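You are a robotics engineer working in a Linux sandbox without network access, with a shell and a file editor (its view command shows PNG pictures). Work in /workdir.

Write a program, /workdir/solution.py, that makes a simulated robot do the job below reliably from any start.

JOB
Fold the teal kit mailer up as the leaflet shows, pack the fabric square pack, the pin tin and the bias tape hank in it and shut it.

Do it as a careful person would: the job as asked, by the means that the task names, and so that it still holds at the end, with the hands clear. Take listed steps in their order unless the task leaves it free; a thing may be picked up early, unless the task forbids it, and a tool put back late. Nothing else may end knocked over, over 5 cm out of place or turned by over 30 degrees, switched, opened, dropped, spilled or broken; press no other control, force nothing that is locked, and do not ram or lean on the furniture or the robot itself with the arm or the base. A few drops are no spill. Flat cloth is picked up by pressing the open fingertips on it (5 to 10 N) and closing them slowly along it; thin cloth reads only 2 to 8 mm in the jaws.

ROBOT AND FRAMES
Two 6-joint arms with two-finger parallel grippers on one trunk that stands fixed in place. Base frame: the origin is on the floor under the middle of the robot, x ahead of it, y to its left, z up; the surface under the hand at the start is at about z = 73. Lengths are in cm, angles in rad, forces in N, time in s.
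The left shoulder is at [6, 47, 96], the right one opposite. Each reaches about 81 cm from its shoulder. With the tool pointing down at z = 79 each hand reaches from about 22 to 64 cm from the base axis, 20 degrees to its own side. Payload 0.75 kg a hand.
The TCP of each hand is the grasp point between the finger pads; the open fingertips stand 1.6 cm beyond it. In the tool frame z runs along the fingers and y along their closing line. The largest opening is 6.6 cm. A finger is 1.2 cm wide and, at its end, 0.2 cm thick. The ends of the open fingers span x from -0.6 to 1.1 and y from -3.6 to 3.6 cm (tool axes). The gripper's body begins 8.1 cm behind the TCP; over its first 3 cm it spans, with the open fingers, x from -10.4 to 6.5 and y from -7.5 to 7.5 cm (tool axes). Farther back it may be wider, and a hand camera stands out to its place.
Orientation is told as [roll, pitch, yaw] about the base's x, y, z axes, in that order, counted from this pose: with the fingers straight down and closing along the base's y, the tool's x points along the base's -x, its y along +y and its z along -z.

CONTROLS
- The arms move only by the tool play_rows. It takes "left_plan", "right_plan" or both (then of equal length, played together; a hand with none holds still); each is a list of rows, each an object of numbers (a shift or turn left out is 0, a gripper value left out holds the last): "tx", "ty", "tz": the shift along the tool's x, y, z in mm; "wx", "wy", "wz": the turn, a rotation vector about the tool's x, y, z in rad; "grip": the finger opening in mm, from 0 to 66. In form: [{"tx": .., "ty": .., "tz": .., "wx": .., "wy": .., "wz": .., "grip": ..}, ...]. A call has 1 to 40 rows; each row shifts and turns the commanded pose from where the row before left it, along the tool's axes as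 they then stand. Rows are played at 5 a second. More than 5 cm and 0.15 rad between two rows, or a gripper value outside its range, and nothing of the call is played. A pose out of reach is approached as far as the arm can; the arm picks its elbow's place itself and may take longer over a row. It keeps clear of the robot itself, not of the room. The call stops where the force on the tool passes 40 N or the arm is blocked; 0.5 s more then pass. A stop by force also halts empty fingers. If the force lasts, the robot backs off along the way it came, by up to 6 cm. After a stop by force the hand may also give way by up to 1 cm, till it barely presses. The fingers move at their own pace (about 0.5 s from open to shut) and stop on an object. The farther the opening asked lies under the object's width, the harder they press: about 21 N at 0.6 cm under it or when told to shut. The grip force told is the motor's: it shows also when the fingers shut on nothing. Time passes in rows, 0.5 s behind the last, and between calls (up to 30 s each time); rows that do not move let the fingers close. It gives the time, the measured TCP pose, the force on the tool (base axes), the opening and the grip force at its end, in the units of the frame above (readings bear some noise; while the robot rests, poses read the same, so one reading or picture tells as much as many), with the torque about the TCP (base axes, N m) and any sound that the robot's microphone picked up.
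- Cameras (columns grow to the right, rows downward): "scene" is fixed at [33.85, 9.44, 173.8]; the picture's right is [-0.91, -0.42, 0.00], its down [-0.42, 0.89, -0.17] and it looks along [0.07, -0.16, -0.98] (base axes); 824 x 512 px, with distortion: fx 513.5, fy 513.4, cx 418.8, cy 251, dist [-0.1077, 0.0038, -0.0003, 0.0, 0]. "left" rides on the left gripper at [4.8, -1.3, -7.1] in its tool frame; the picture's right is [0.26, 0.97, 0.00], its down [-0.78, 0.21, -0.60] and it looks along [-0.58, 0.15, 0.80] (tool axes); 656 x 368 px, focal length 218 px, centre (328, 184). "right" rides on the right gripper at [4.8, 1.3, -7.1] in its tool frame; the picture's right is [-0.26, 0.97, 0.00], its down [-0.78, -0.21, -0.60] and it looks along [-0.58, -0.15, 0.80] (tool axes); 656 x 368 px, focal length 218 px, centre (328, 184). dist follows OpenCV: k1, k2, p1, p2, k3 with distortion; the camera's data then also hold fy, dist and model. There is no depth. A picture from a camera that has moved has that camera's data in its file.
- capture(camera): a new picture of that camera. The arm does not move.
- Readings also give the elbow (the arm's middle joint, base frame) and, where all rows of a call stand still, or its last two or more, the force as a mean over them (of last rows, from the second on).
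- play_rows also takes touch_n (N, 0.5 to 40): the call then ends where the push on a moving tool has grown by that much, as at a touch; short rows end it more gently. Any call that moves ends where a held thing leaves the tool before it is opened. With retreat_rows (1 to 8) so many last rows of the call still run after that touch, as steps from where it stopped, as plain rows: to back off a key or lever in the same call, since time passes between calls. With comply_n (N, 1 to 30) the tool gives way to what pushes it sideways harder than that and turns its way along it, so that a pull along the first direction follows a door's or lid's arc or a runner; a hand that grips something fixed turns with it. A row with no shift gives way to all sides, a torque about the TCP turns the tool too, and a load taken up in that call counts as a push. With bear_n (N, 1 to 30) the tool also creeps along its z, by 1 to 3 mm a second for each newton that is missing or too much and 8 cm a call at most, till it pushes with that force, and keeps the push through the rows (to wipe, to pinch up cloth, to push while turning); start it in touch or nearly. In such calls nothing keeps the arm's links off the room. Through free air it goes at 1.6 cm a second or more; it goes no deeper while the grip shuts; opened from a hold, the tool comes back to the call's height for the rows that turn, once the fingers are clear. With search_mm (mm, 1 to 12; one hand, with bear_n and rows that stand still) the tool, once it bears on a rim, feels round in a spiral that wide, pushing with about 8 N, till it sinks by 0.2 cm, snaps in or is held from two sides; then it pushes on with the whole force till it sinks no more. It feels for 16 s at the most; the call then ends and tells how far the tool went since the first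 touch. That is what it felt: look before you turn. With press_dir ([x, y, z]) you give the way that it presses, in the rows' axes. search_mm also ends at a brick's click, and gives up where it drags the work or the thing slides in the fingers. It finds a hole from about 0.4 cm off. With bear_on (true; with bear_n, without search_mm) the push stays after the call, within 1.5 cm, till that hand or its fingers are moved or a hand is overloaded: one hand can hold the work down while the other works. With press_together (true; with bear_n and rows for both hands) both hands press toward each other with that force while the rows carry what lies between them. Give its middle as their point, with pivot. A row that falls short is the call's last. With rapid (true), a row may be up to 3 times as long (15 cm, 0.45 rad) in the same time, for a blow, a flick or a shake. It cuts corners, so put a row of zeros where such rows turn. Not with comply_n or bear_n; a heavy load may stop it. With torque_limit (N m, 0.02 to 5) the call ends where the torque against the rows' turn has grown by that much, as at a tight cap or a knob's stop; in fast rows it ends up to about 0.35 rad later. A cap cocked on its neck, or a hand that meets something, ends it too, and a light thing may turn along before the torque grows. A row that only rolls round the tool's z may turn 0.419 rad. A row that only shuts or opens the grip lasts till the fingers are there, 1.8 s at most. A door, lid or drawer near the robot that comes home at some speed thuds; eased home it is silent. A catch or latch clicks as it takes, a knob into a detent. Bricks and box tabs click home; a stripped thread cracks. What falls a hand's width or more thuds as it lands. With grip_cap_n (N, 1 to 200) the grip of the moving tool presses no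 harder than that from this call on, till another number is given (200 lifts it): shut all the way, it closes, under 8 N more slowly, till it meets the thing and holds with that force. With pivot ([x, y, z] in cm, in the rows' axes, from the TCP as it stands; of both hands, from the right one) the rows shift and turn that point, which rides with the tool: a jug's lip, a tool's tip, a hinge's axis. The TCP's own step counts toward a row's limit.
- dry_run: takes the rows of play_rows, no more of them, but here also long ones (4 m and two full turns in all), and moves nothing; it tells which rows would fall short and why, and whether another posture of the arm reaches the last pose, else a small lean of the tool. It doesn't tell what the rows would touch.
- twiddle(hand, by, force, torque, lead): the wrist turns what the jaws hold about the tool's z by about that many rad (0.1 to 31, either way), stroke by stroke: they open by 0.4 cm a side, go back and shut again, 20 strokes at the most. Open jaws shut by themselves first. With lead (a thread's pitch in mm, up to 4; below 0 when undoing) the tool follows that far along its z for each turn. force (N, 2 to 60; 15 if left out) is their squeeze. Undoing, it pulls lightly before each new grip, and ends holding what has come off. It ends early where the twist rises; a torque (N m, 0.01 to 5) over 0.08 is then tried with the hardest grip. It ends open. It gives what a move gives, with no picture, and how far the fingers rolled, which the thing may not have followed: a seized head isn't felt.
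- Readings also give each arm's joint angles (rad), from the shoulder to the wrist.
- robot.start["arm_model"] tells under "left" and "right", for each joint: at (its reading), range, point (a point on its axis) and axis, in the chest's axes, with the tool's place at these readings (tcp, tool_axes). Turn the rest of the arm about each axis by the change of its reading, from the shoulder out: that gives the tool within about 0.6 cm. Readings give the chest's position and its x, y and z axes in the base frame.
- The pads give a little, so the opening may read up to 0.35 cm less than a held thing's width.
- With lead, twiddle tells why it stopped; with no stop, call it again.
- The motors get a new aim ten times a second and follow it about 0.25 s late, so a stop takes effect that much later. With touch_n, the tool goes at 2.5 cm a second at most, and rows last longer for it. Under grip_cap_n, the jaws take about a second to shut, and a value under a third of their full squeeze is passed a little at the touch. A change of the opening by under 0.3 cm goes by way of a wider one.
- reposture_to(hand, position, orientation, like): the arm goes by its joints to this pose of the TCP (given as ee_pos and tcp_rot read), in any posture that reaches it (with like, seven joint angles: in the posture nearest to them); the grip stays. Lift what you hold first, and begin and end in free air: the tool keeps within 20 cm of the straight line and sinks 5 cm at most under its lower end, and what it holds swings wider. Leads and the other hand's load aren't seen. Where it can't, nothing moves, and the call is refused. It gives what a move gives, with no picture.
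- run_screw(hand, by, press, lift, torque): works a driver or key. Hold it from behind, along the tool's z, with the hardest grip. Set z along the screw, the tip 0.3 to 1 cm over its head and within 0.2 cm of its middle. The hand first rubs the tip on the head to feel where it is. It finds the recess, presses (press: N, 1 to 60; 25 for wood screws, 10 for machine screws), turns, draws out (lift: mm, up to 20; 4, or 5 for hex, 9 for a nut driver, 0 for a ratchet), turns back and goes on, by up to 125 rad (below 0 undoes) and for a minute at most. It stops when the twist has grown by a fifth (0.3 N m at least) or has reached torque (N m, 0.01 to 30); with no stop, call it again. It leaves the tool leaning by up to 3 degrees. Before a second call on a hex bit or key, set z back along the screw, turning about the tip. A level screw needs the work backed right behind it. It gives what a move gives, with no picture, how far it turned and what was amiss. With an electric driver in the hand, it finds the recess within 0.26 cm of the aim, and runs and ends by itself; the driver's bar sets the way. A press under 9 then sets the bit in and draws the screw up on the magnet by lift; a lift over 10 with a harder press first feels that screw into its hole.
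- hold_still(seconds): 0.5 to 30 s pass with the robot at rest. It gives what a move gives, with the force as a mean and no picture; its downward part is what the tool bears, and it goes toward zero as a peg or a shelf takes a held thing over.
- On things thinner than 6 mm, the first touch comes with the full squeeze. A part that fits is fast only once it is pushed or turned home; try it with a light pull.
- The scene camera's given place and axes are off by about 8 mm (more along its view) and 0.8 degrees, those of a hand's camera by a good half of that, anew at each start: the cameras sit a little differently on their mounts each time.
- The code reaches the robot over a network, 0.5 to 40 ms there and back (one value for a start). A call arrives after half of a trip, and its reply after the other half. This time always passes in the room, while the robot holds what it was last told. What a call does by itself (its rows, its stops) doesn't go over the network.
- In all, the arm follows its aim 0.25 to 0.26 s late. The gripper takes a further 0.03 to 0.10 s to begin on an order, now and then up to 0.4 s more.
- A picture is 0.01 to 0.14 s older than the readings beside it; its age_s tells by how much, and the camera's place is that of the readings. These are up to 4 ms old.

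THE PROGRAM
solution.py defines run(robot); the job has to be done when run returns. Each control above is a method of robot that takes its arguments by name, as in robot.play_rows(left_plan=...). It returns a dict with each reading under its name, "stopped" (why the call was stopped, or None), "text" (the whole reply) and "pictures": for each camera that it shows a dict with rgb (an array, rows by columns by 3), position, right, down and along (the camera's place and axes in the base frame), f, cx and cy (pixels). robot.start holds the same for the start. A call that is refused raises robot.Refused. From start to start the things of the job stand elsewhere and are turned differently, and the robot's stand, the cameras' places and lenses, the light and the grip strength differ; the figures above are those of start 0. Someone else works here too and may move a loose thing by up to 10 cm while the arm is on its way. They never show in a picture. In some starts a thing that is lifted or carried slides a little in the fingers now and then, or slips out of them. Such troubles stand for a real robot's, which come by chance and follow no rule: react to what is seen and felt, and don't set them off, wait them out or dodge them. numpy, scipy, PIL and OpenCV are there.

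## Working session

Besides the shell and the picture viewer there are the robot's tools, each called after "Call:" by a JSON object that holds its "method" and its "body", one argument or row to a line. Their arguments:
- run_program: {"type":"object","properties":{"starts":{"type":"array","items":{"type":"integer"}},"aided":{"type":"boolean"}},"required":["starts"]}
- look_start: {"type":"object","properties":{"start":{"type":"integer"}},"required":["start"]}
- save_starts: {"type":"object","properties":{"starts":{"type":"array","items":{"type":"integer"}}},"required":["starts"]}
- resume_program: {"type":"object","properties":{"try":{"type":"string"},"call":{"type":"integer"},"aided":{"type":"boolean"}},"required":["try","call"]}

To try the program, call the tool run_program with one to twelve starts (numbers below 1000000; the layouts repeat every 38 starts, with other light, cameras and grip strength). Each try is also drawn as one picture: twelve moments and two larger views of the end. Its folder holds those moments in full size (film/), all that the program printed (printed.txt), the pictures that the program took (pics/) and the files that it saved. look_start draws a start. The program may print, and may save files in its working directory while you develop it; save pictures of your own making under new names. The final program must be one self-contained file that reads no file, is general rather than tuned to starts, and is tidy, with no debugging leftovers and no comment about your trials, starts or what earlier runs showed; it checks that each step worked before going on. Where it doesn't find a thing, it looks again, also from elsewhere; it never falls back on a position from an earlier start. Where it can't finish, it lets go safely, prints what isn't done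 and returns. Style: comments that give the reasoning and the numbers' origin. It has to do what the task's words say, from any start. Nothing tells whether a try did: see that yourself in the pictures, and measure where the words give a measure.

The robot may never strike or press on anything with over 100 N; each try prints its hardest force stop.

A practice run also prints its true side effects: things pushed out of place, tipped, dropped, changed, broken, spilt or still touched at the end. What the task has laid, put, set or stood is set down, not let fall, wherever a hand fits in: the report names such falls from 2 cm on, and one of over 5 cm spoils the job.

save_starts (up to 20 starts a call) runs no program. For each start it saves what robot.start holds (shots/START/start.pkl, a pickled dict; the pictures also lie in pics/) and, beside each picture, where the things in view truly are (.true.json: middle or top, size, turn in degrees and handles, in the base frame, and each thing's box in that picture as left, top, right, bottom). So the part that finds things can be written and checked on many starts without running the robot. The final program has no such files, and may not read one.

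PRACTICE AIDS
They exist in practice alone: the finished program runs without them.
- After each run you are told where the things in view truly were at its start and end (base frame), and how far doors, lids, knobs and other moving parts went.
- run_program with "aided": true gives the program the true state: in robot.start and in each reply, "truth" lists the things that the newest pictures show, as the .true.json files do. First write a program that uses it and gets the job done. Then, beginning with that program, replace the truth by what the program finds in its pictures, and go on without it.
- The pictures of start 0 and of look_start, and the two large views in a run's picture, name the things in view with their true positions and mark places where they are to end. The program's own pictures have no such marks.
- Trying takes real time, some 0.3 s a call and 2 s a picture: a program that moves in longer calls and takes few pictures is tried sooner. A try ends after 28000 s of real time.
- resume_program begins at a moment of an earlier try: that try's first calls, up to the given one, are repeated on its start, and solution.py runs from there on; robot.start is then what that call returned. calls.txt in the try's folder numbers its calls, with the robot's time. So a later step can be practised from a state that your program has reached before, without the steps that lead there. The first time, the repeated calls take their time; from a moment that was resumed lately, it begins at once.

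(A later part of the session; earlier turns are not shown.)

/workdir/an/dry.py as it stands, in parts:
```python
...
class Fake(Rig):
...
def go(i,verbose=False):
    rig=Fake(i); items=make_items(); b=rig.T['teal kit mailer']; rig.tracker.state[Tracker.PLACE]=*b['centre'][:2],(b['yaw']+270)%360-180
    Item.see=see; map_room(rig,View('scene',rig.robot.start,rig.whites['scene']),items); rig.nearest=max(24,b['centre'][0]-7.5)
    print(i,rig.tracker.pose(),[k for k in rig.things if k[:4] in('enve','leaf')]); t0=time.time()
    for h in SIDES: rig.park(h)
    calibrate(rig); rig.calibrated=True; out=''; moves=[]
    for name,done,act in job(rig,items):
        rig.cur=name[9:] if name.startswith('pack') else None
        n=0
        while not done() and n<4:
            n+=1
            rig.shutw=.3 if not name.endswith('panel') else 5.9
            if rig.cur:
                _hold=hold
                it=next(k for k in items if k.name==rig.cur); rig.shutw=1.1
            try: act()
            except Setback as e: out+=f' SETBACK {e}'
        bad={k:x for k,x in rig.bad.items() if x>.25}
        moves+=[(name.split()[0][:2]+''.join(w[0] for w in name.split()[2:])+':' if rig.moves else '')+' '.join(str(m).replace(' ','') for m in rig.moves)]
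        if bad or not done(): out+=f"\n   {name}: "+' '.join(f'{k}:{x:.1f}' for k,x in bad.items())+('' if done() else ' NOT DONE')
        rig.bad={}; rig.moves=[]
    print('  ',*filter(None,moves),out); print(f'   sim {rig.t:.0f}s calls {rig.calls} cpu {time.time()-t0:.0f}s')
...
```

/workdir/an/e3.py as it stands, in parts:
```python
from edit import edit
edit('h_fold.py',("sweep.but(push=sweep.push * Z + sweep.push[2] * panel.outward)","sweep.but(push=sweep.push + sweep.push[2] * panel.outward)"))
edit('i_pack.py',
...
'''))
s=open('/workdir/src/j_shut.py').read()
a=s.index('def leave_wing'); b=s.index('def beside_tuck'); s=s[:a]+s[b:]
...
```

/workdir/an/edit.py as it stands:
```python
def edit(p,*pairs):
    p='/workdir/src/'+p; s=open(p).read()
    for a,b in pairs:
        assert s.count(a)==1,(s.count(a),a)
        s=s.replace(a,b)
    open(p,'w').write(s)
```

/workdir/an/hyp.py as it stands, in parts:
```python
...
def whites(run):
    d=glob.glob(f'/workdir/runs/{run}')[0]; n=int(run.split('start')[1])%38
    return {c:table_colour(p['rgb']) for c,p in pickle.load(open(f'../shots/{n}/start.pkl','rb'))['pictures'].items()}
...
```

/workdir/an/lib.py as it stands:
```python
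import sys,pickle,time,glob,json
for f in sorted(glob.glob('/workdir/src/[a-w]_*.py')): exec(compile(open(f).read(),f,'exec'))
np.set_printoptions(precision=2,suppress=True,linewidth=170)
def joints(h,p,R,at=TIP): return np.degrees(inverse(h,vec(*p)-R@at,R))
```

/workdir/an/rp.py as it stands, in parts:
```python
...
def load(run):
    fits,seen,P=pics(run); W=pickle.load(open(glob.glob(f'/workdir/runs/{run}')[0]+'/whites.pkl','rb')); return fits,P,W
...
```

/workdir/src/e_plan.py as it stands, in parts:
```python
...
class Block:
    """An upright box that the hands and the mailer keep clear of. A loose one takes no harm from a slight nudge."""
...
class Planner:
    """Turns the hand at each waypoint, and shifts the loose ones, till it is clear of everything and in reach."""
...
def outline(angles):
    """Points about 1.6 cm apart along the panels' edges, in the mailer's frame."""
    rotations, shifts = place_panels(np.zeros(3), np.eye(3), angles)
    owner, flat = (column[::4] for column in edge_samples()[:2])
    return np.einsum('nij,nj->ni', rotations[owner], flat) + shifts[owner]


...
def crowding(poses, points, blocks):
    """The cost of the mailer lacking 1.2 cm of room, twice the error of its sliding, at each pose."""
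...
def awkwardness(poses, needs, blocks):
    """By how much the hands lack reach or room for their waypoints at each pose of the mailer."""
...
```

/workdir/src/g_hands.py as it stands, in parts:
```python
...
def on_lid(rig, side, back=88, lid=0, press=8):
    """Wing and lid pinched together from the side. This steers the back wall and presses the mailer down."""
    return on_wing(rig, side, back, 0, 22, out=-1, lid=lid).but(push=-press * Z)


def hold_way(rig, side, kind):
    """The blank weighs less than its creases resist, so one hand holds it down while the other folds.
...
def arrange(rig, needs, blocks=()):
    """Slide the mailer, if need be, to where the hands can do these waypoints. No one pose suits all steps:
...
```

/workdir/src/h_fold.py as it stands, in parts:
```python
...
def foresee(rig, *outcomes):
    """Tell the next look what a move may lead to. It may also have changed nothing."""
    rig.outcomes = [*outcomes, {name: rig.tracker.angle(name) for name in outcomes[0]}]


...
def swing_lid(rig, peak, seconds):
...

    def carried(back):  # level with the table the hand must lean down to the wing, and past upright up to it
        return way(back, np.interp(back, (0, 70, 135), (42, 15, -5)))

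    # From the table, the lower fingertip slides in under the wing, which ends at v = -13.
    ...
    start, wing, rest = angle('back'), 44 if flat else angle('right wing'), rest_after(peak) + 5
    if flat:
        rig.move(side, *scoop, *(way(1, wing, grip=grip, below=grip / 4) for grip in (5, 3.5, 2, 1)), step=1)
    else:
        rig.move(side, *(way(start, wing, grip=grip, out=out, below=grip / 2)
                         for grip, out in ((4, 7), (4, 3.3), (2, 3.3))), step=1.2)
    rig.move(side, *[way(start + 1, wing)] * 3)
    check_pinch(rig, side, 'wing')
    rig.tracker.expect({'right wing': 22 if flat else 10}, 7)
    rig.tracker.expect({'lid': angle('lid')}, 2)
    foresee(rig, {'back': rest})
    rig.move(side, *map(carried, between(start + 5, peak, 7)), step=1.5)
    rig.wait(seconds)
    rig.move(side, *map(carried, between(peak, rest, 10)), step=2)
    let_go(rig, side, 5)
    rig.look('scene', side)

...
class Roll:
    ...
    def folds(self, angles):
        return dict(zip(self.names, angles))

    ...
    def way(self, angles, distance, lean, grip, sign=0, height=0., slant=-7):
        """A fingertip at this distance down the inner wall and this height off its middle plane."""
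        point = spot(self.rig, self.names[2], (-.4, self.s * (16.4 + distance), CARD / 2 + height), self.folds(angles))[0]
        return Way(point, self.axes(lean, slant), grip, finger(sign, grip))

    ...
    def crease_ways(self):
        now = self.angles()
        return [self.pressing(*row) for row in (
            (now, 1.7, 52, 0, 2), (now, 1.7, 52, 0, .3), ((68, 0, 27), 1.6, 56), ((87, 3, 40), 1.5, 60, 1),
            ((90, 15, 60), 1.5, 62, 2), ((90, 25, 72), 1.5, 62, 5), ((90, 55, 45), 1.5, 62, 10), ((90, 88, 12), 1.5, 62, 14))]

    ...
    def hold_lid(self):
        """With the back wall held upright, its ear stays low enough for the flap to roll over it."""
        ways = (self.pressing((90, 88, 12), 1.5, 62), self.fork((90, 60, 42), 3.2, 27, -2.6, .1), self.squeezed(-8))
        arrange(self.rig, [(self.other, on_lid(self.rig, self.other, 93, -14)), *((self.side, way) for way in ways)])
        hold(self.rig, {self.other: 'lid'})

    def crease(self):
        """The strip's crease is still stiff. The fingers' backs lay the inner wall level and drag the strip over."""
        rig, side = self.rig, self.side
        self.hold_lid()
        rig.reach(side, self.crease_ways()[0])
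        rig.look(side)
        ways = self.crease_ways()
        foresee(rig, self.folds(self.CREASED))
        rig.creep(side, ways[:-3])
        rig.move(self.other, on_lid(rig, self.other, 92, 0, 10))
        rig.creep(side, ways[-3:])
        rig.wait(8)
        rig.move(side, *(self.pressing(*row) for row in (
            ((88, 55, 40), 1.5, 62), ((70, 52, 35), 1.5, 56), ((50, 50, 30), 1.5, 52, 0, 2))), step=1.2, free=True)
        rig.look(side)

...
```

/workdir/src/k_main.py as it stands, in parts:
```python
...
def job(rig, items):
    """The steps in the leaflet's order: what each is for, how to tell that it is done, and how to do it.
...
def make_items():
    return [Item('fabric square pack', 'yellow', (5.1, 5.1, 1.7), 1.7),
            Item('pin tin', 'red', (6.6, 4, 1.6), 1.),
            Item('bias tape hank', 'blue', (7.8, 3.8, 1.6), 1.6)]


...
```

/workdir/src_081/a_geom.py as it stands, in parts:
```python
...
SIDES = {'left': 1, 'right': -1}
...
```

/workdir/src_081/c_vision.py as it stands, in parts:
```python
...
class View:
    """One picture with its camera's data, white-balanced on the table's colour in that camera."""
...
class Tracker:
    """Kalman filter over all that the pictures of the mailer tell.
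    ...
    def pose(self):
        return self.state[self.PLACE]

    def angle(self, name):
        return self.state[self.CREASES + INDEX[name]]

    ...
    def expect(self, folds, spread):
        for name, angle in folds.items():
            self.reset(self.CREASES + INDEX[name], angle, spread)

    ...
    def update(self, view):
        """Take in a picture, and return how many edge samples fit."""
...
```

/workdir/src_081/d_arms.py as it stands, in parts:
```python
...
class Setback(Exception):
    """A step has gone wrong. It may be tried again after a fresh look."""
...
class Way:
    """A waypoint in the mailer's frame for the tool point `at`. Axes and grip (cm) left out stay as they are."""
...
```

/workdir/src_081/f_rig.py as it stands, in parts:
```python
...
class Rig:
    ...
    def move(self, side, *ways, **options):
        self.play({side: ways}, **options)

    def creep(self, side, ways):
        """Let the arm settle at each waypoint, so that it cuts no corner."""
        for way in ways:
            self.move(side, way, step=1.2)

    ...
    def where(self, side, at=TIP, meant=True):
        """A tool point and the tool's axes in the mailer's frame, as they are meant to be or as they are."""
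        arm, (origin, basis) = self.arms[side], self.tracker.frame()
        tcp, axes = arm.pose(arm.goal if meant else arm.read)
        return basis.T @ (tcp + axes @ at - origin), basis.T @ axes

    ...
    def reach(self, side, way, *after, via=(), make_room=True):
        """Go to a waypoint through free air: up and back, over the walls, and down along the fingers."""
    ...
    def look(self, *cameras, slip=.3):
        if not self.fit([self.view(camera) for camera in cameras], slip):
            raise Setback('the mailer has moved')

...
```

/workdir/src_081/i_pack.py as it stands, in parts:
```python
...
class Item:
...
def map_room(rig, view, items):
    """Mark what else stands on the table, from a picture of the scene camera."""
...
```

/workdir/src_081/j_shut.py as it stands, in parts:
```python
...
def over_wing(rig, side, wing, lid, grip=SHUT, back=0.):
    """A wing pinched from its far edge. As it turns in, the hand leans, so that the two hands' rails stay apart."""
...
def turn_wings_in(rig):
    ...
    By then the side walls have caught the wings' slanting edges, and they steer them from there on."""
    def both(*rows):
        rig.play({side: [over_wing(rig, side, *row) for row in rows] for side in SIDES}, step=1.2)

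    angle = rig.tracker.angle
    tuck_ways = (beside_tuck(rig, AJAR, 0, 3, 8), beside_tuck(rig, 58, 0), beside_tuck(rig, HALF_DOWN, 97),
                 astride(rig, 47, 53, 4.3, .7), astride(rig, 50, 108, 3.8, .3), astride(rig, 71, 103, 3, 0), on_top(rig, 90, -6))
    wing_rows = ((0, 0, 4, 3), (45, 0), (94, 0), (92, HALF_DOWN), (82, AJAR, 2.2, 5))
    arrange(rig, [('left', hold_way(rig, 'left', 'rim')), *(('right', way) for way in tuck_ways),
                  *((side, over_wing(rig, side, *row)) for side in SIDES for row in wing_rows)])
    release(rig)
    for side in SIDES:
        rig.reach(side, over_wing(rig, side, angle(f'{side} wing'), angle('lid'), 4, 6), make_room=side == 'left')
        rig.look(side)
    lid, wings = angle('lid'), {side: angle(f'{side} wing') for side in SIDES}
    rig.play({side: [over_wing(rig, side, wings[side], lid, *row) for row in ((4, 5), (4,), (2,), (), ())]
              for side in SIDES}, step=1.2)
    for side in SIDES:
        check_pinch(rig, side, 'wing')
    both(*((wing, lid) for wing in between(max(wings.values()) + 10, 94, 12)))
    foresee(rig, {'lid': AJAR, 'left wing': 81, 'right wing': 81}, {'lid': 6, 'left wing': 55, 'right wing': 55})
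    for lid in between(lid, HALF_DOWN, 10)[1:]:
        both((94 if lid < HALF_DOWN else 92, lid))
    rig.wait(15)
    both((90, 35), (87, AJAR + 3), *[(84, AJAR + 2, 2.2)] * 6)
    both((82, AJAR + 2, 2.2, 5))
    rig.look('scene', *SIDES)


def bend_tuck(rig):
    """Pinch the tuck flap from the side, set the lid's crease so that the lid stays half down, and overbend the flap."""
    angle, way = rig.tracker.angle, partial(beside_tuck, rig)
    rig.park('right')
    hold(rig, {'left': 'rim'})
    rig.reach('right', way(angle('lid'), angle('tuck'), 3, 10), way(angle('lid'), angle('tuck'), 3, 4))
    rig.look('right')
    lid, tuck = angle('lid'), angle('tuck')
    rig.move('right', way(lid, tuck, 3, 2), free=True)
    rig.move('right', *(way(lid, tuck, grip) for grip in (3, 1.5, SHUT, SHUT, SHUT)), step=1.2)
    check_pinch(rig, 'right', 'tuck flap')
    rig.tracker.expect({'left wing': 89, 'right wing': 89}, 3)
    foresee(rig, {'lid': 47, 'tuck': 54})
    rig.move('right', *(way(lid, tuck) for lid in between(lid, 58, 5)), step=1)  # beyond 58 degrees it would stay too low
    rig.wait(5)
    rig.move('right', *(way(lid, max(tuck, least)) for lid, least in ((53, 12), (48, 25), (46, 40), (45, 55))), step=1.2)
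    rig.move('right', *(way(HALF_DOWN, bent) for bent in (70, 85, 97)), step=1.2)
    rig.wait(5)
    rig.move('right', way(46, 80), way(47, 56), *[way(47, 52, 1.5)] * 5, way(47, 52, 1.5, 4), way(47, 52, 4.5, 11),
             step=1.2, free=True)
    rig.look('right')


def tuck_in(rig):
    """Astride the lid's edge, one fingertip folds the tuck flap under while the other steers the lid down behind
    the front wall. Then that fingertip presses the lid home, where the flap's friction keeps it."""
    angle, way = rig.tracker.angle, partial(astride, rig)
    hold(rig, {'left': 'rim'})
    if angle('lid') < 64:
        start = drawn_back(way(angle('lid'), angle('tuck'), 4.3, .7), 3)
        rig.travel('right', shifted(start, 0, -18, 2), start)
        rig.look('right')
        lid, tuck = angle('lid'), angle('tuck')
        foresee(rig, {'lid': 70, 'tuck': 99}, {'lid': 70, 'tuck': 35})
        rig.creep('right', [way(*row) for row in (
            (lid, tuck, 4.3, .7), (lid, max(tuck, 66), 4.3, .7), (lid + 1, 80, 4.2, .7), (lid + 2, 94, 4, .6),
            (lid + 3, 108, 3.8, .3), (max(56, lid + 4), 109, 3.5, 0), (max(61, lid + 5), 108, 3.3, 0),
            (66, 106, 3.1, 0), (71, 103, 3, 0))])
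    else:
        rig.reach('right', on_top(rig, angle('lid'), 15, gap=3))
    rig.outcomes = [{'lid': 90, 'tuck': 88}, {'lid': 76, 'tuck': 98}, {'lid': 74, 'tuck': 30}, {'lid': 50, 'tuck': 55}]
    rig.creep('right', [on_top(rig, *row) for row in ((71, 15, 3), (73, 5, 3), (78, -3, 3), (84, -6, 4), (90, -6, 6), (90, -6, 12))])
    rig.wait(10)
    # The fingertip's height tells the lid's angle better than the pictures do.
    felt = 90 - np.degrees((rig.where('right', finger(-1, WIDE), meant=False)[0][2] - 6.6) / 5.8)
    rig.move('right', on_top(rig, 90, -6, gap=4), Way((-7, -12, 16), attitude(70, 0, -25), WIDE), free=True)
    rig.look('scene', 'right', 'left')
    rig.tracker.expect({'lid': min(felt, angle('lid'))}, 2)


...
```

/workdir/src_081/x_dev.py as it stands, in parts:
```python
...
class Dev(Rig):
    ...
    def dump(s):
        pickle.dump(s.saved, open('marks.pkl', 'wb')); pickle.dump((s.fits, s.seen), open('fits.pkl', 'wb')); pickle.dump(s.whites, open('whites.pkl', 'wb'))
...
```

```bash
cd /workdir/an && cat > e2.py <<'EOF'
from edit import edit
edit('h_fold.py',
('''    def carried(back):  # level with the table the hand must lean down to the wing, and past upright up to it
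        return way(back, np.interp(back, (0, 70, 135), (42, 15, -5)))
''','''    # Level with the table the hand must lean down to the wing. Past upright it bends the wing back, which
    # leaves that straight enough for the side flap to pass it.
    def carried(back):
        return way(back, np.interp(back, (0, 70, 135), (42, 15, -13)))
'''),
("{'right wing': 22 if flat else 10}","{'right wing': 22 if flat else 6}"),
('''        self.hold_lid()
        rig.reach(side, self.crease_ways()[0])
        rig.look(side)
        ways = self.crease_ways()
        foresee(rig, self.folds(self.CREASED))
        rig.creep(side, ways[:-3])
''','''        self.hold_lid()
        rig.move(self.other, on_lid(rig, self.other, 90, -8, 10), step=1)  # the flap has to pass the lid's wing
        rig.tracker.expect({'back': 86, 'lid': -2}, 3)
        rig.reach(side, self.crease_ways()[0])
        rig.look(side)
        ways = self.crease_ways()
        foresee(rig, self.folds((55, 3, 10)))
        rig.creep(side, ways[:-3])
        if abs(rig.where(side, meant=False)[0] - ways[-4].point)[1] > 1.1:  # the flap alone holds it back by half that
            raise Setback(f'the {side} flap has snagged')
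        foresee(rig, self.folds(self.CREASED))
'''))
edit('j_shut.py',
('''    arrange(rig, [('left', hold_way(rig, 'left', 'rim')), *(('right', way) for way in tuck_ways),
                  *((side, over_wing(rig, side, *row)) for side in SIDES for row in wing_rows)])
''','''    if angle('lid') < 12:  # any lower, the lid is in the way of a hand that takes the front wall
        arrange(rig, [('left', hold_way(rig, 'left', 'rim')), *(('right', way) for way in tuck_ways),
                      *((side, over_wing(rig, side, *row)) for side in SIDES for row in wing_rows)])
'''),
('''    rig.look('scene', *SIDES)


def bend_tuck''','''    rig.look('scene', *SIDES, slip=1.5)  # the wings spring out against the fingers, which may make the mailer jump


def bend_tuck'''),
('''way(angle('lid'), angle('tuck'), 3, 4))
    rig.look('right')
''','''way(angle('lid'), angle('tuck'), 3, 4))
    rig.outcomes = [{'tuck': angle('tuck') + knock} for knock in (0, 20, 40)]  # only this side view would show a knock
    rig.look('right')
'''),
('''    # The fingertip's height tells the lid's angle better than the pictures do.
''',''''''),
('''    rig.tracker.expect({'lid': min(felt, angle('lid'))}, 2)
''','''    # The pictures show whether the lid has sprung up again. Its last 10 degrees the fingertip's height tells better.
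    if angle('lid') > 79:
        rig.tracker.expect({'lid': felt}, 2)
'''))
EOF
python e2.py && (timeout 560 python dry.py 1 30 37 2 > d1.txt 2>&1 & timeout 560 python dry.py 31 26 22 16 > d2.txt 2>&1; wait; cat d1.txt d2.txt)
```

```text
1 [ 29.2 -19.2  -5. ] ['envelope 0', 'leaflet', 'leaflet top']
   lilip:[28,-21,-5] [28,-24,-5] lirip:[29,-19,-5] lifp:[40,-22,-5] folbei:[40,-21,35] folfei:[41,-22,19] forbei:[35,-19,19] rarf:[37,-16,35] crrf:[32,-16,11] ralf:[34,-21,3] crlf:[32,-12,11] pafsp:R16 [37,-22,43] papt:L16 [31,-4,35] pabth:L16 shl:[35,-16,11] [37,-15,-5] 
   lift the left inner panel: rj5@lift:78:0.4
   lift the front panel: slide-tray@arrange:166:0.5
   fold the left back ear in: slide-tray@arrange:166:0.5
   fold the left front ear in: slide-tray@arrange:166:0.3
   fold the right back ear in: slide-tray@arrange:166:0.5
   raise the left flap: slide-tray@arrange:166:0.5
   lock the left wall: lj5@close:282:1.2 ljump@close:282:0.5
   pack the pin tin: lspan@pack:167r:0.3 lj2@pack:172:0.5 lmount-plat@pack:172:0.4 lmount-plat@pack:181:0.4
   shut the lid: rj6@turn_wings_in:63:0.3
   sim 1071s calls 325 cpu 124s
30 [ 32.  -27.4 -22. ] ['envelope 0', 'leaflet', 'leaflet top']
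   lilip:[32,-29,-22] lirip:[34,-29,-22] lirwp:[34,-26,-22] libw:[30,-24,-22] lifp:[40,-26,-22] stbwu:[38,-24,-22] folbei:[38,-24,18] folfei:[36,-23,2] forbei:[34,-21,2] crrf:[34,-24,2] ralf:[34,-21,2] crlf:[34,-14,2] pafsp:R16 [42,-17,-6] papt:R16 [42,-26,-6] pabth:R36 [42,-30,-6] shl:[36,-14,-6] 
   lift the left inner panel: rj5@lift:78:0.8
   lift the back wall: rf+-enve@swing_lid:105:0.6
   stand the back wall up: lj2@press_on:71r:2.3 lj3@press_on:71r:2.2 lspan@press_on:71r:2.2 lj2@press_on:73:2.5 lj3@press_on:73:2.2 lspan@press_on:73:2.7 lj2@press_on:74:2.7 lj3@press_on:74:2.2 lspan@press_on:74:3.0 rrail-plat@swing_lid:114:1.7 rrail-plat@swing_lid:116:1.7
   stand the front wall up: rmount-tuck@bend:27r:0.9
   fold the left back ear in: lj2@let_go:124:2.7 lj3@let_go:124:2.2 lspan@let_go:124:0.7
   pack the bias tape hank: rmount-left wing@pick:117r:1.9
   sim 1045s calls 329 cpu 120s
37 [ 27.7 -20.2  13. ] ['envelope 0', 'leaflet', 'leaflet top']
   lilip:[31,-31,13] lirip:[29,-31,13] libw:[31,-31,13] lifp:[38,-20,13] folfei:[38,-20,5] forbei:[35,-19,5] crlf:[35,-13,-3] pafsp:R16 [43,-16,-3] papt:L16 [34,-10,-51] pabth:L16 [38,-7,-43] shl:[43,-8,-3] 
   lift the left inner panel: rcam-plat@lift:62r:0.8 rcam-plat@lift:64:0.7 rcam-plat@lift:65:0.7 rcam-plat@lift:69:0.4 rcam-plat@lift:71:0.4 rcam-plat@lift:78:0.4
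   lift the back wall: lrail-plat@press_on:71r:0.7 lrail-plat@press_on:73:1.0 lrail-plat@press_on:74:0.9 rf+-enve@swing_lid:105:1.3
   lift the front panel: lrail-plat@let_go:124:1.1
   sim 994s calls 308 cpu 117s
2 [ 31.8 -23.8 -16. ] ['envelope 0', 'leaflet', 'leaflet top']
   lilip:[35,-27,-16] libw:[35,-21,-16] lifp:[39,-21,-16] folbei:[35,-21,8] folfei:[36,-21,0] forbei:[35,-19,0] forfei:[36,-19,0] rarf:[36,-18,-8] crrf:[36,-21,0] ralf:[35,-21,0] crlf:[35,-12,0] pafsp:R16 [44,-18,0] papt:L16 [33,-10,-56] pabth:L16 [33,-10,-48] shl:[38,-12,-8] 
   stand the back wall up: lj2@press_on:74:0.3
   fold the left back ear in: lj2@let_go:124:0.3
   sim 1101s calls 333 cpu 130s
31 [ 38.9 -23.2   1. ] ['envelope 0', 'leaflet', 'leaflet top']
   lirwp:[36,-23,1] libw:[36,-20,1] lifp:[39,-22,1] folbei:[39,-22,17] folfei:[39,-22,9] forbei:[36,-19,1] crlf:[36,-11,1] pafsp:L16 [34,-10,-55] papt:R21 [33,-14,-55] pabth:R16 [33,-19,-55] shl:[39,-11,-7] 
   raise the left flap: lf+-bias@bend:31:0.6
   pack the fabric square pack: slide-tray@arrange:166:0.4
   sim 967s calls 302 cpu 92s
26 [ 29.1 -23.5 -23. ] ['envelope 0', 'leaflet', 'leaflet top']
   lilip:[34,-28,-23] [37,-28,-23] lirwp:[32,-26,-23] libw:[32,-18,-23] lifp:[40,-18,-23] stbwu:[41,-14,-23] folbei:[41,-19,17] forbei:[35,-19,9] rarf:[35,-19,1] crlf:[35,-12,1] pafsp:L16 [34,-8,-55] papt:R16 [34,-19,-55] pabth:R16 shl:[37,-10,-7] 
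   lift the left inner panel: rj5@lift:78:0.6
   stand the back wall up: lj2@press_on:74:0.3
   fold the left back ear in: lj2@let_go:124:0.3
   sim 1037s calls 323 cpu 122s
22 [ 31.7  -7.5 -20. ] ['envelope 0', 'leaflet', 'leaflet top']
   lilip:[29,-15,-20] lirip:[33,-4,-20] lirwp:[30,-10,-20] libw:[30,-4,-20] lifp:[41,-8,-20] stbwu:[41,-12,-20] folbei:[39,-12,4] rarf:[39,-12,-4] ralf:[38,-12,4] crlf:[38,-10,4] pafsp:L16 [38,-2,4] papt:L16 pabth:L16 
   lift the left inner panel: rj2@lift:62r:0.7 rj2@lift:64:0.8 rj2@lift:65:0.9 rj5@lift:78:1.3 rjump@lift:78:1.1 rj4@lift:78:1.4 rFLIP@lift:78:9.0
   sim 990s calls 312 cpu 144s
16 [33.5 -4.7  3. ] ['envelope 0', 'leaflet', 'leaflet top']
   lilip:[35,-17,3] lirwp:[32,-18,3] libw:[34,-12,3] lifp:[40,-12,3] rarf:[40,-12,-5] ralf:[40,-12,3] crlf:[38,-11,3] pafsp:L16 [36,-3,3] papt:L16 pabth:L16 
   sim 967s calls 298 cpu 110s
```

```bash
cd /workdir/an && cat top2.py | head -30; python top2.py 30 37 22 1 2 26
```

```text
from lib import *
def truth(i):
    T={}
    for c in ('scene','left','right'):
        for t in json.load(open(f'../shots/{i}/pics/000_{c}.true.json'))['things']: T.setdefault(t['name'],t)
    return T
ims=[]
for i in map(int,sys.argv[1:]):
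    st=pickle.load(open(f'../shots/{i}/start.pkl','rb')); v=View('scene',st,table_colour(st['pictures']['scene']['rgb'])); T=Tracker()
    k=5; gx,gy=np.meshgrid(np.arange(80,8,-1/k),np.arange(32,-68,-1/k),indexing='ij')
    px,_=v.pixels(T.camera(v)[:2],np.dstack([gx,gy,0*gx+73]))
    im=cv2.remap(st['pictures']['scene']['rgb'][...,::-1].copy(),np.float32(px[...,0]),np.float32(px[...,1]),1)
    for x in range(10,80,10): cv2.line(im,(0,(80-x)*k),(12,(80-x)*k),(0,0,255)); cv2.putText(im,str(x),(14,(80-x)*k+4),0,.4,(0,0,255))
    for y in range(-60,31,10): cv2.line(im,((32-y)*k,350),((32-y)*k,360),(0,0,255)); cv2.putText(im,str(y),((32-y)*k-8,346),0,.4,(0,0,255))
    cv2.line(im,(0,int(60.7*k)),(500,int(60.7*k)),(255,0,255)); cv2.putText(im,str(i),(450,25),0,.8,(0,0,255),2); ims.append(im)
while len(ims)%3: ims.append(0*ims[0])
cv2.imwrite('../tmp/a.png',np.vstack([np.hstack(ims[i:i+3]) for i in range(0,len(ims),3)]))
```

View /workdir/tmp/a.png

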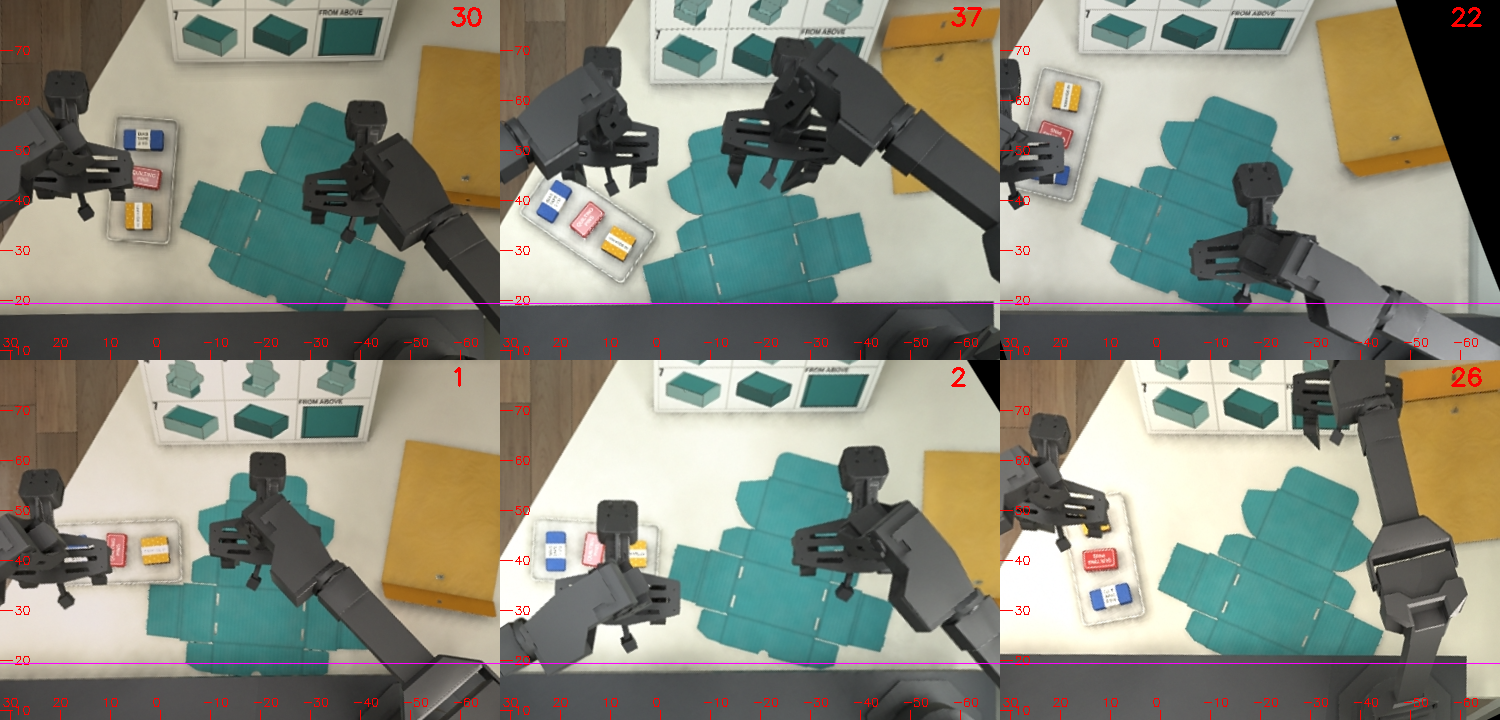

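```bash
cd /workdir/an && cat > cap.py <<'EOF'
"""Captures each step's needs (box frame) and each layout's blocks -> needs.pkl"""
import dry, lib
from dry import *
CAP=[]
def cp(tracker,needs,carriers,bother,blocks,nearest):
    CAP.append((cur[0],[(s,w.__dict__) for s,w in needs],tracker.angles())); return tracker.pose(),0
lib.choose_pose=cp; lib.Planner.refine=lambda s,ways:ways
cur=['']
L={}
for i in range(38):
    rig=Fake(i); items=make_items(); b=rig.T['teal kit mailer']; rig.tracker.state[Tracker.PLACE]=*b['centre'][:2],(b['yaw']+270)%360-180
    Item.see=see; map_room(rig,View('scene',rig.robot.start,rig.whites['scene']),items); rig.nearest=max(24,b['centre'][0]-7.5)
    L[i]=(rig.tracker.pose(),{k:b.__dict__ for k,b in rig.things.items()},rig.nearest)
    if i==16:
        rig.calibrated=True; rig.tracker.state[Tracker.PLACE]=36,-14,0
        for name,done,act in job(rig,items)[:18]:
            cur[0]=name; n=0
            while not done() and n<4:
                n+=1; rig.shutw=.3 if not name.endswith('panel') else 5.5
                act()
pickle.dump((CAP,L),open('needs.pkl','wb')); print([c[0] for c in CAP])
EOF
python cap.py && cat > yw.py <<'EOF'
from lib import *
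CAP,L=pickle.load(open('needs.pkl','rb'))
def mk(d): b=Block((0,0,0),(0,0,0)); b.__dict__.update(d); return b
steps=[c for k,c in enumerate(CAP[:10]) if k==0 or c[0]!=CAP[k-1][0]]
print([s[0] for s in steps])
class R: pass
two=[(s,hold_way(None,s,'flap')) for s in SIDES]
for i in map(int,sys.argv[1:]):
    now,things,nearest=L[i]; blocks=[mk(d) for d in things.values()]; out=f'{i:2d} {now.round(0)}'
    for yaw in (now[2],-8,4,16):
        poses=np.array([(x,y,yaw) for x in np.arange(nearest,44,1.5) for y in np.arange(-32,3,1.5)]); r=[]
        for name,needs,angles in steps:
            needs=[(s,Way(**w)) for s,w in needs]
            c=crowding(poses,outline(angles),blocks); k=np.flatnonzero(c<12); 
            r.append((c[k]+awkwardness(poses[k],needs,blocks)).min() if len(k) else 99)
        c=crowding(poses,outline(steps[0][2]),blocks)+awkwardness(poses,two,blocks)
        out+=' | '+''.join(str(min(9,int(x))) for x in r)+f' t{min(9,int(c.min()))}'
    print(out,flush=True)
EOF
(python yw.py $(seq 0 18) > d1.txt & python yw.py $(seq 19 37) > d2.txt; wait; cat d1.txt; tail -n +2 d2.txt)
```

```text
['lift the left inner panel', 'lift the left inner panel', 'lift the right inner panel', 'lift the right inner panel', 'lift the right wing panel', 'lift the right wing panel', 'lift the back wall', 'lift the front panel', 'lift the front panel', 'stand the back wall up', 'stand the front wall up', 'fold the left back ear in', 'fold the left front ear in', 'fold the right back ear in', 'fold the right front ear in', 'raise the right flap', 'crease the right flap', 'raise the left flap', 'crease the left flap']
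['lift the left inner panel', 'lift the right inner panel', 'lift the right wing panel', 'lift the back wall', 'lift the front panel', 'stand the back wall up']
 0 [ 37. -14. -15.] | 600000 t0 | 300100 t0 | 000000 t0 | 000300 t0
 1 [ 29. -19.  -5.] | 510011 t3 | 520101 t6 | 300211 t2 | 920911 t9
 2 [ 32. -24. -16.] | 300002 t1 | 200000 t0 | 100000 t1 | 000100 t1
 3 [ 29. -21.  15.] | 500600 t7 | 400000 t0 | 200000 t0 | 600700 t8
 4 [ 29. -17. -16.] | 520001 t7 | 400000 t0 | 100000 t0 | 500600 t6
 5 [ 32. -16. -13.] | 300000 t0 | 200000 t0 | 000000 t0 | 000100 t1
 6 [27. -6. -4.] | 400000 t0 | 500000 t2 | 200100 t1 | 700901 t9
 7 [ 38. -17. -15.] | 500000 t0 | 100000 t0 | 000100 t0 | 100300 t4
 8 [ 32. -17.  10.] | 000000 t0 | 300000 t0 | 100000 t0 | 000100 t1
 9 [ 27. -24.  17.] | 900900 t9 | 520000 t5 | 400100 t1 | 900900 t9
10 [ 27. -12.  -5.] | 300000 t0 | 400000 t0 | 100000 t0 | 500600 t6
11 [ 29. -16.  13.] | 700800 t9 | 410000 t3 | 200100 t0 | 900900 t9
12 [ 38. -12. -12.] | 200000 t0 | 100000 t0 | 000000 t0 | 000100 t0
13 [ 32. -18.  -6.] | 300000 t0 | 300000 t0 | 100000 t0 | 100100 t2
14 [ 39. -18.   1.] | 000000 t0 | 100000 t0 | 000000 t0 | 000100 t0
15 [ 39. -20.   5.] | 000100 t0 | 100100 t0 | 000000 t0 | 000100 t0
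16 [34. -5.  3.] | 000000 t0 | 300000 t0 | 000000 t0 | 000300 t4
17 [ 34. -11. -16.] | 900000 t1 | 700000 t0 | 100000 t0 | 000410 t3
18 [32. -9. -2.] | 200000 t0 | 400000 t0 | 100000 t0 | 000300 t1
19 [ 28. -14.  -6.] | 400000 t1 | 500000 t1 | 200100 t1 | 300400 t6
20 [ 28. -15. -10.] | 500000 t1 | 400000 t0 | 100000 t0 | 500600 t6
21 [26. -5. 12.] | 901910 t9 | 610000 t7 | 900210 t3 | 901910 t9
22 [ 32.  -8. -20.] | 600000 t1 | 300000 t0 | 000000 t0 | 000400 t2
23 [ 27. -15.   2.] | 600400 t4 | 650000 t9 | 800600 t6 | 900900 t9
24 [ 32. -24.  18.] | 200300 t3 | 300000 t0 | 100000 t0 | 000100 t1
25 [ 33. -15.  13.] | 000100 t0 | 300000 t0 | 100000 t0 | 000100 t0
26 [ 29. -24. -23.] | 520003 t9 | 400000 t0 | 200000 t0 | 500600 t6
27 [29. -9. -2.] | 400000 t1 | 610000 t5 | 300200 t2 | 900902 t9
28 [ 29. -15.  28.] | 900903 t9 | 500000 t1 | 200000 t0 | 700900 t9
29 [ 34. -18.  -5.] | 300000 t0 | 400000 t0 | 100100 t0 | 000200 t1
30 [ 32. -27. -22.] | 520309 t9 | 300000 t0 | 200000 t0 | 100100 t2
31 [ 39. -23.   1.] | 000000 t0 | 000000 t0 | 000000 t0 | 000000 t0
32 [ 27. -15.  17.] | 900900 t9 | 510000 t3 | 200100 t0 | 900900 t9
33 [ 32. -17.  -1.] | 100000 t0 | 200000 t0 | 000000 t0 | 000100 t0
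34 [ 37. -14.  -3.] | 100000 t0 | 300000 t0 | 000000 t0 | 000300 t0
35 [ 33. -16.  30.] | 000902 t2 | 200000 t0 | 000000 t0 | 000100 t0
36 [ 32. -18.  12.] | 000000 t0 | 200000 t0 | 000000 t0 | 000000 t0
37 [ 28. -20.  13.] | 500700 t6 | 510100 t3 | 200000 t0 | 700900 t8
```

```bash
cd /workdir/an && sed -i 's/for name,done,act in job(rig,items):/for name,done,act in job(rig,items)[:int(os.environ.get("LAST",99))]:/; s/^from lib import \*/from lib import *\nimport os/' dry.py && (LAST=8 timeout 560 python dry.py 21 9 11 23 28 > d1.txt 2>&1 & LAST=8 timeout 560 python dry.py 32 3 4 17 35 > d2.txt 2>&1; wait; cat d1.txt d2.txt); python top2.py 21 9 11 23 28 32
```

```text
21 [26.5 -5.3 12. ] ['envelope 0', 'leaflet', 'leaflet top']
   lilip:[30,-10,12] [30,-8,12] lirip:[26,-5,12] lirwp:[26,-11,12] libw:[30,-7,12] lifp:[37,-8,12] stbwu:[37,1,12] 
   lift the left inner panel: rj2@lift:62r:0.8 rcam-plat@lift:62r:1.4 rj2@lift:64:0.9 rcam-plat@lift:64:1.6 rj2@lift:65:1.0 rcam-plat@lift:65:1.5 rcam-plat@lift:69:1.3 rcam-plat@lift:71:1.2 rcam-plat@lift:78:1.2 rcam-plat@lift:81:0.5
   lift the back wall: lrail-plat@press_on:71r:0.7 lrail-plat@press_on:73:1.8 lrail-plat@press_on:74:1.8
   lift the front panel: lrail-plat@let_go:124:1.8
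   sim 410s calls 137 cpu 55s
9 [ 26.6 -24.   17. ] ['envelope 0', 'leaflet', 'leaflet top']
   lilip:[31,-24,17] lirip:[28,-24,17] libw:[31,-24,17] 2[30,-21,1] lifp:[39,-21,1] 
   lift the left inner panel: slide-leaflet@arrange:166:0.6 rcam-plat@lift:62r:1.4 rcam-plat@lift:64:1.7 rcam-plat@lift:65:1.6 rcam-plat@lift:69:1.3 rcam-plat@lift:71:1.3 rcam-plat@lift:78:1.3
   lift the right inner panel: slide-leaflet@arrange:166:0.6
   lift the back wall: slide-leaflet@arrange:166:0.6 lmount-plat@press_on:71r:0.3 lrail-plat@press_on:71r:0.7 lrail-plat@press_on:73:2.0 lrail-plat@press_on:74:1.9 lrail-plat@carry:137:1.8
   sim 381s calls 125 cpu 53s
11 [ 28.8 -15.6  13. ] ['envelope 0', 'leaflet', 'leaflet top']
   lilip:[32,-16,13] lirip:[29,-16,13] libw:[30,-16,13] lifp:[38,-17,13] stbwu:[39,-19,13] 
   lift the left inner panel: slide-leaflet@arrange:166:0.6
   lift the right inner panel: slide-leaflet@arrange:166:0.6
   lift the back wall: lrail-plat@press_on:71r:0.7 lrail-plat@press_on:73:1.4 lrail-plat@press_on:74:1.3
   lift the front panel: lrail-plat@let_go:124:1.4
   sim 382s calls 125 cpu 52s
23 [ 27.  -15.4   2. ] ['envelope 0', 'leaflet', 'leaflet top']
   lilip:[27,-11,2] libw:[28,-6,2] lifp:[39,-11,2] 
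   lift the left inner panel: rcam-plat@lift:62r:0.5 rcam-plat@lift:64:0.4 rcam-plat@lift:65:0.4 rcam-plat@lift:69:0.3 rcam-plat@lift:71:0.3 rcam-plat@lift:78:0.3
   sim 368s calls 113 cpu 45s
28 [ 29.2 -15.3  28. ] ['envelope 0', 'leaflet', 'leaflet top']
   lirwp:[26,-15,28] libw:[34,-14,28] 2[31,-9,-4] lifp:[40,-11,-4] 
   lift the left inner panel: rf+-plat@lift:62r:2.9 rf+-plat@lift:64:3.5 rf+-plat@lift:65:3.4 rf+-plat@lift:69:3.4 rcam-plat@lift:69:3.0 rcam-plat@lift:71:3.0 rcam-plat@lift:78:3.0 rf+-plat@lift:78:2.6 rf+-plat@lift:81:2.7
   lift the back wall: slide-leaflet@arrange:166:0.6 lj5@press_on:71r:0.4 lmount-plat@press_on:71r:3.3 lj5@press_on:73:0.5 lmount-plat@press_on:73:2.8 lj5@press_on:74:0.6 lrail-plat@press_on:74:2.8 lj5@carry:137:0.9 lrail-plat@carry:137:2.7 lj6@carry:137:0.8
   sim 380s calls 119 cpu 56s
32 [ 26.8 -14.7  17. ] ['envelope 0', 'leaflet', 'leaflet top']
   lilip:[31,-19,17] lirip:[30,-18,17] libw:[31,-18,17] lifp:[37,-18,17] stbwu:[39,-19,17] 
   lift the left inner panel: rcam-plat@lift:62r:1.4 rcam-plat@lift:64:1.5 rcam-plat@lift:65:1.4 rcam-plat@lift:69:1.1 rcam-plat@lift:71:1.1 rcam-plat@lift:78:1.1
   lift the back wall: lrail-plat@press_on:71r:0.7 lrail-plat@press_on:73:1.8 lrail-plat@press_on:74:1.7
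   lift the front panel: lrail-plat@let_go:124:1.8
   stand the back wall up: rrail-leaf@swing_lid:101r:0.9 rrail-leaf@swing_lid:107:0.5
   sim 384s calls 125 cpu 49s
3 [ 29.4 -20.9  15. ] ['envelope 0', 'leaflet', 'leaflet top']
   lilip:[32,-21,15] lirip:[31,-21,15] libw:[32,-21,15] 2[31,-18,-1] lifp:[40,-18,-1] 
   sim 379s calls 125 cpu 54s
4 [ 29.  -16.6 -16. ] ['envelope 0', 'leaflet', 'leaflet top']
   lilip:[30,-24,-16] [30,-27,-16] lirip:[32,-15,-16] lirwp:[30,-15,-16] lifp:[40,-20,-16] 
   lift the left inner panel: rj5@lift:78:0.7
   sim 391s calls 125 cpu 57s
17 [ 33.5 -10.6 -16. ] ['envelope 0', 'leaflet', 'leaflet top']
   lilip:2[34,-15,8] lirwp:[28,-15,8] libw:[32,-3,8] lifp:[38,-11,8] 
   sim 398s calls 124 cpu 51s
35 [ 33.  -15.5  30. ] ['envelope 0', 'leaflet', 'leaflet top']
   lilip:[39,-16,30] lirwp:[28,-17,30] libw:[34,-18,30] 2[36,-17,6] lifp:[39,-17,6] 
   lift the back wall: lmount-plat@press_on:71r:3.4 lmount-plat@press_on:73:2.9 lmount-plat@press_on:74:2.8 lmount-plat@carry:137:2.6 lrail-plat@carry:137:1.8 lj6@carry:137:0.8
   sim 382s calls 125 cpu 54s
```

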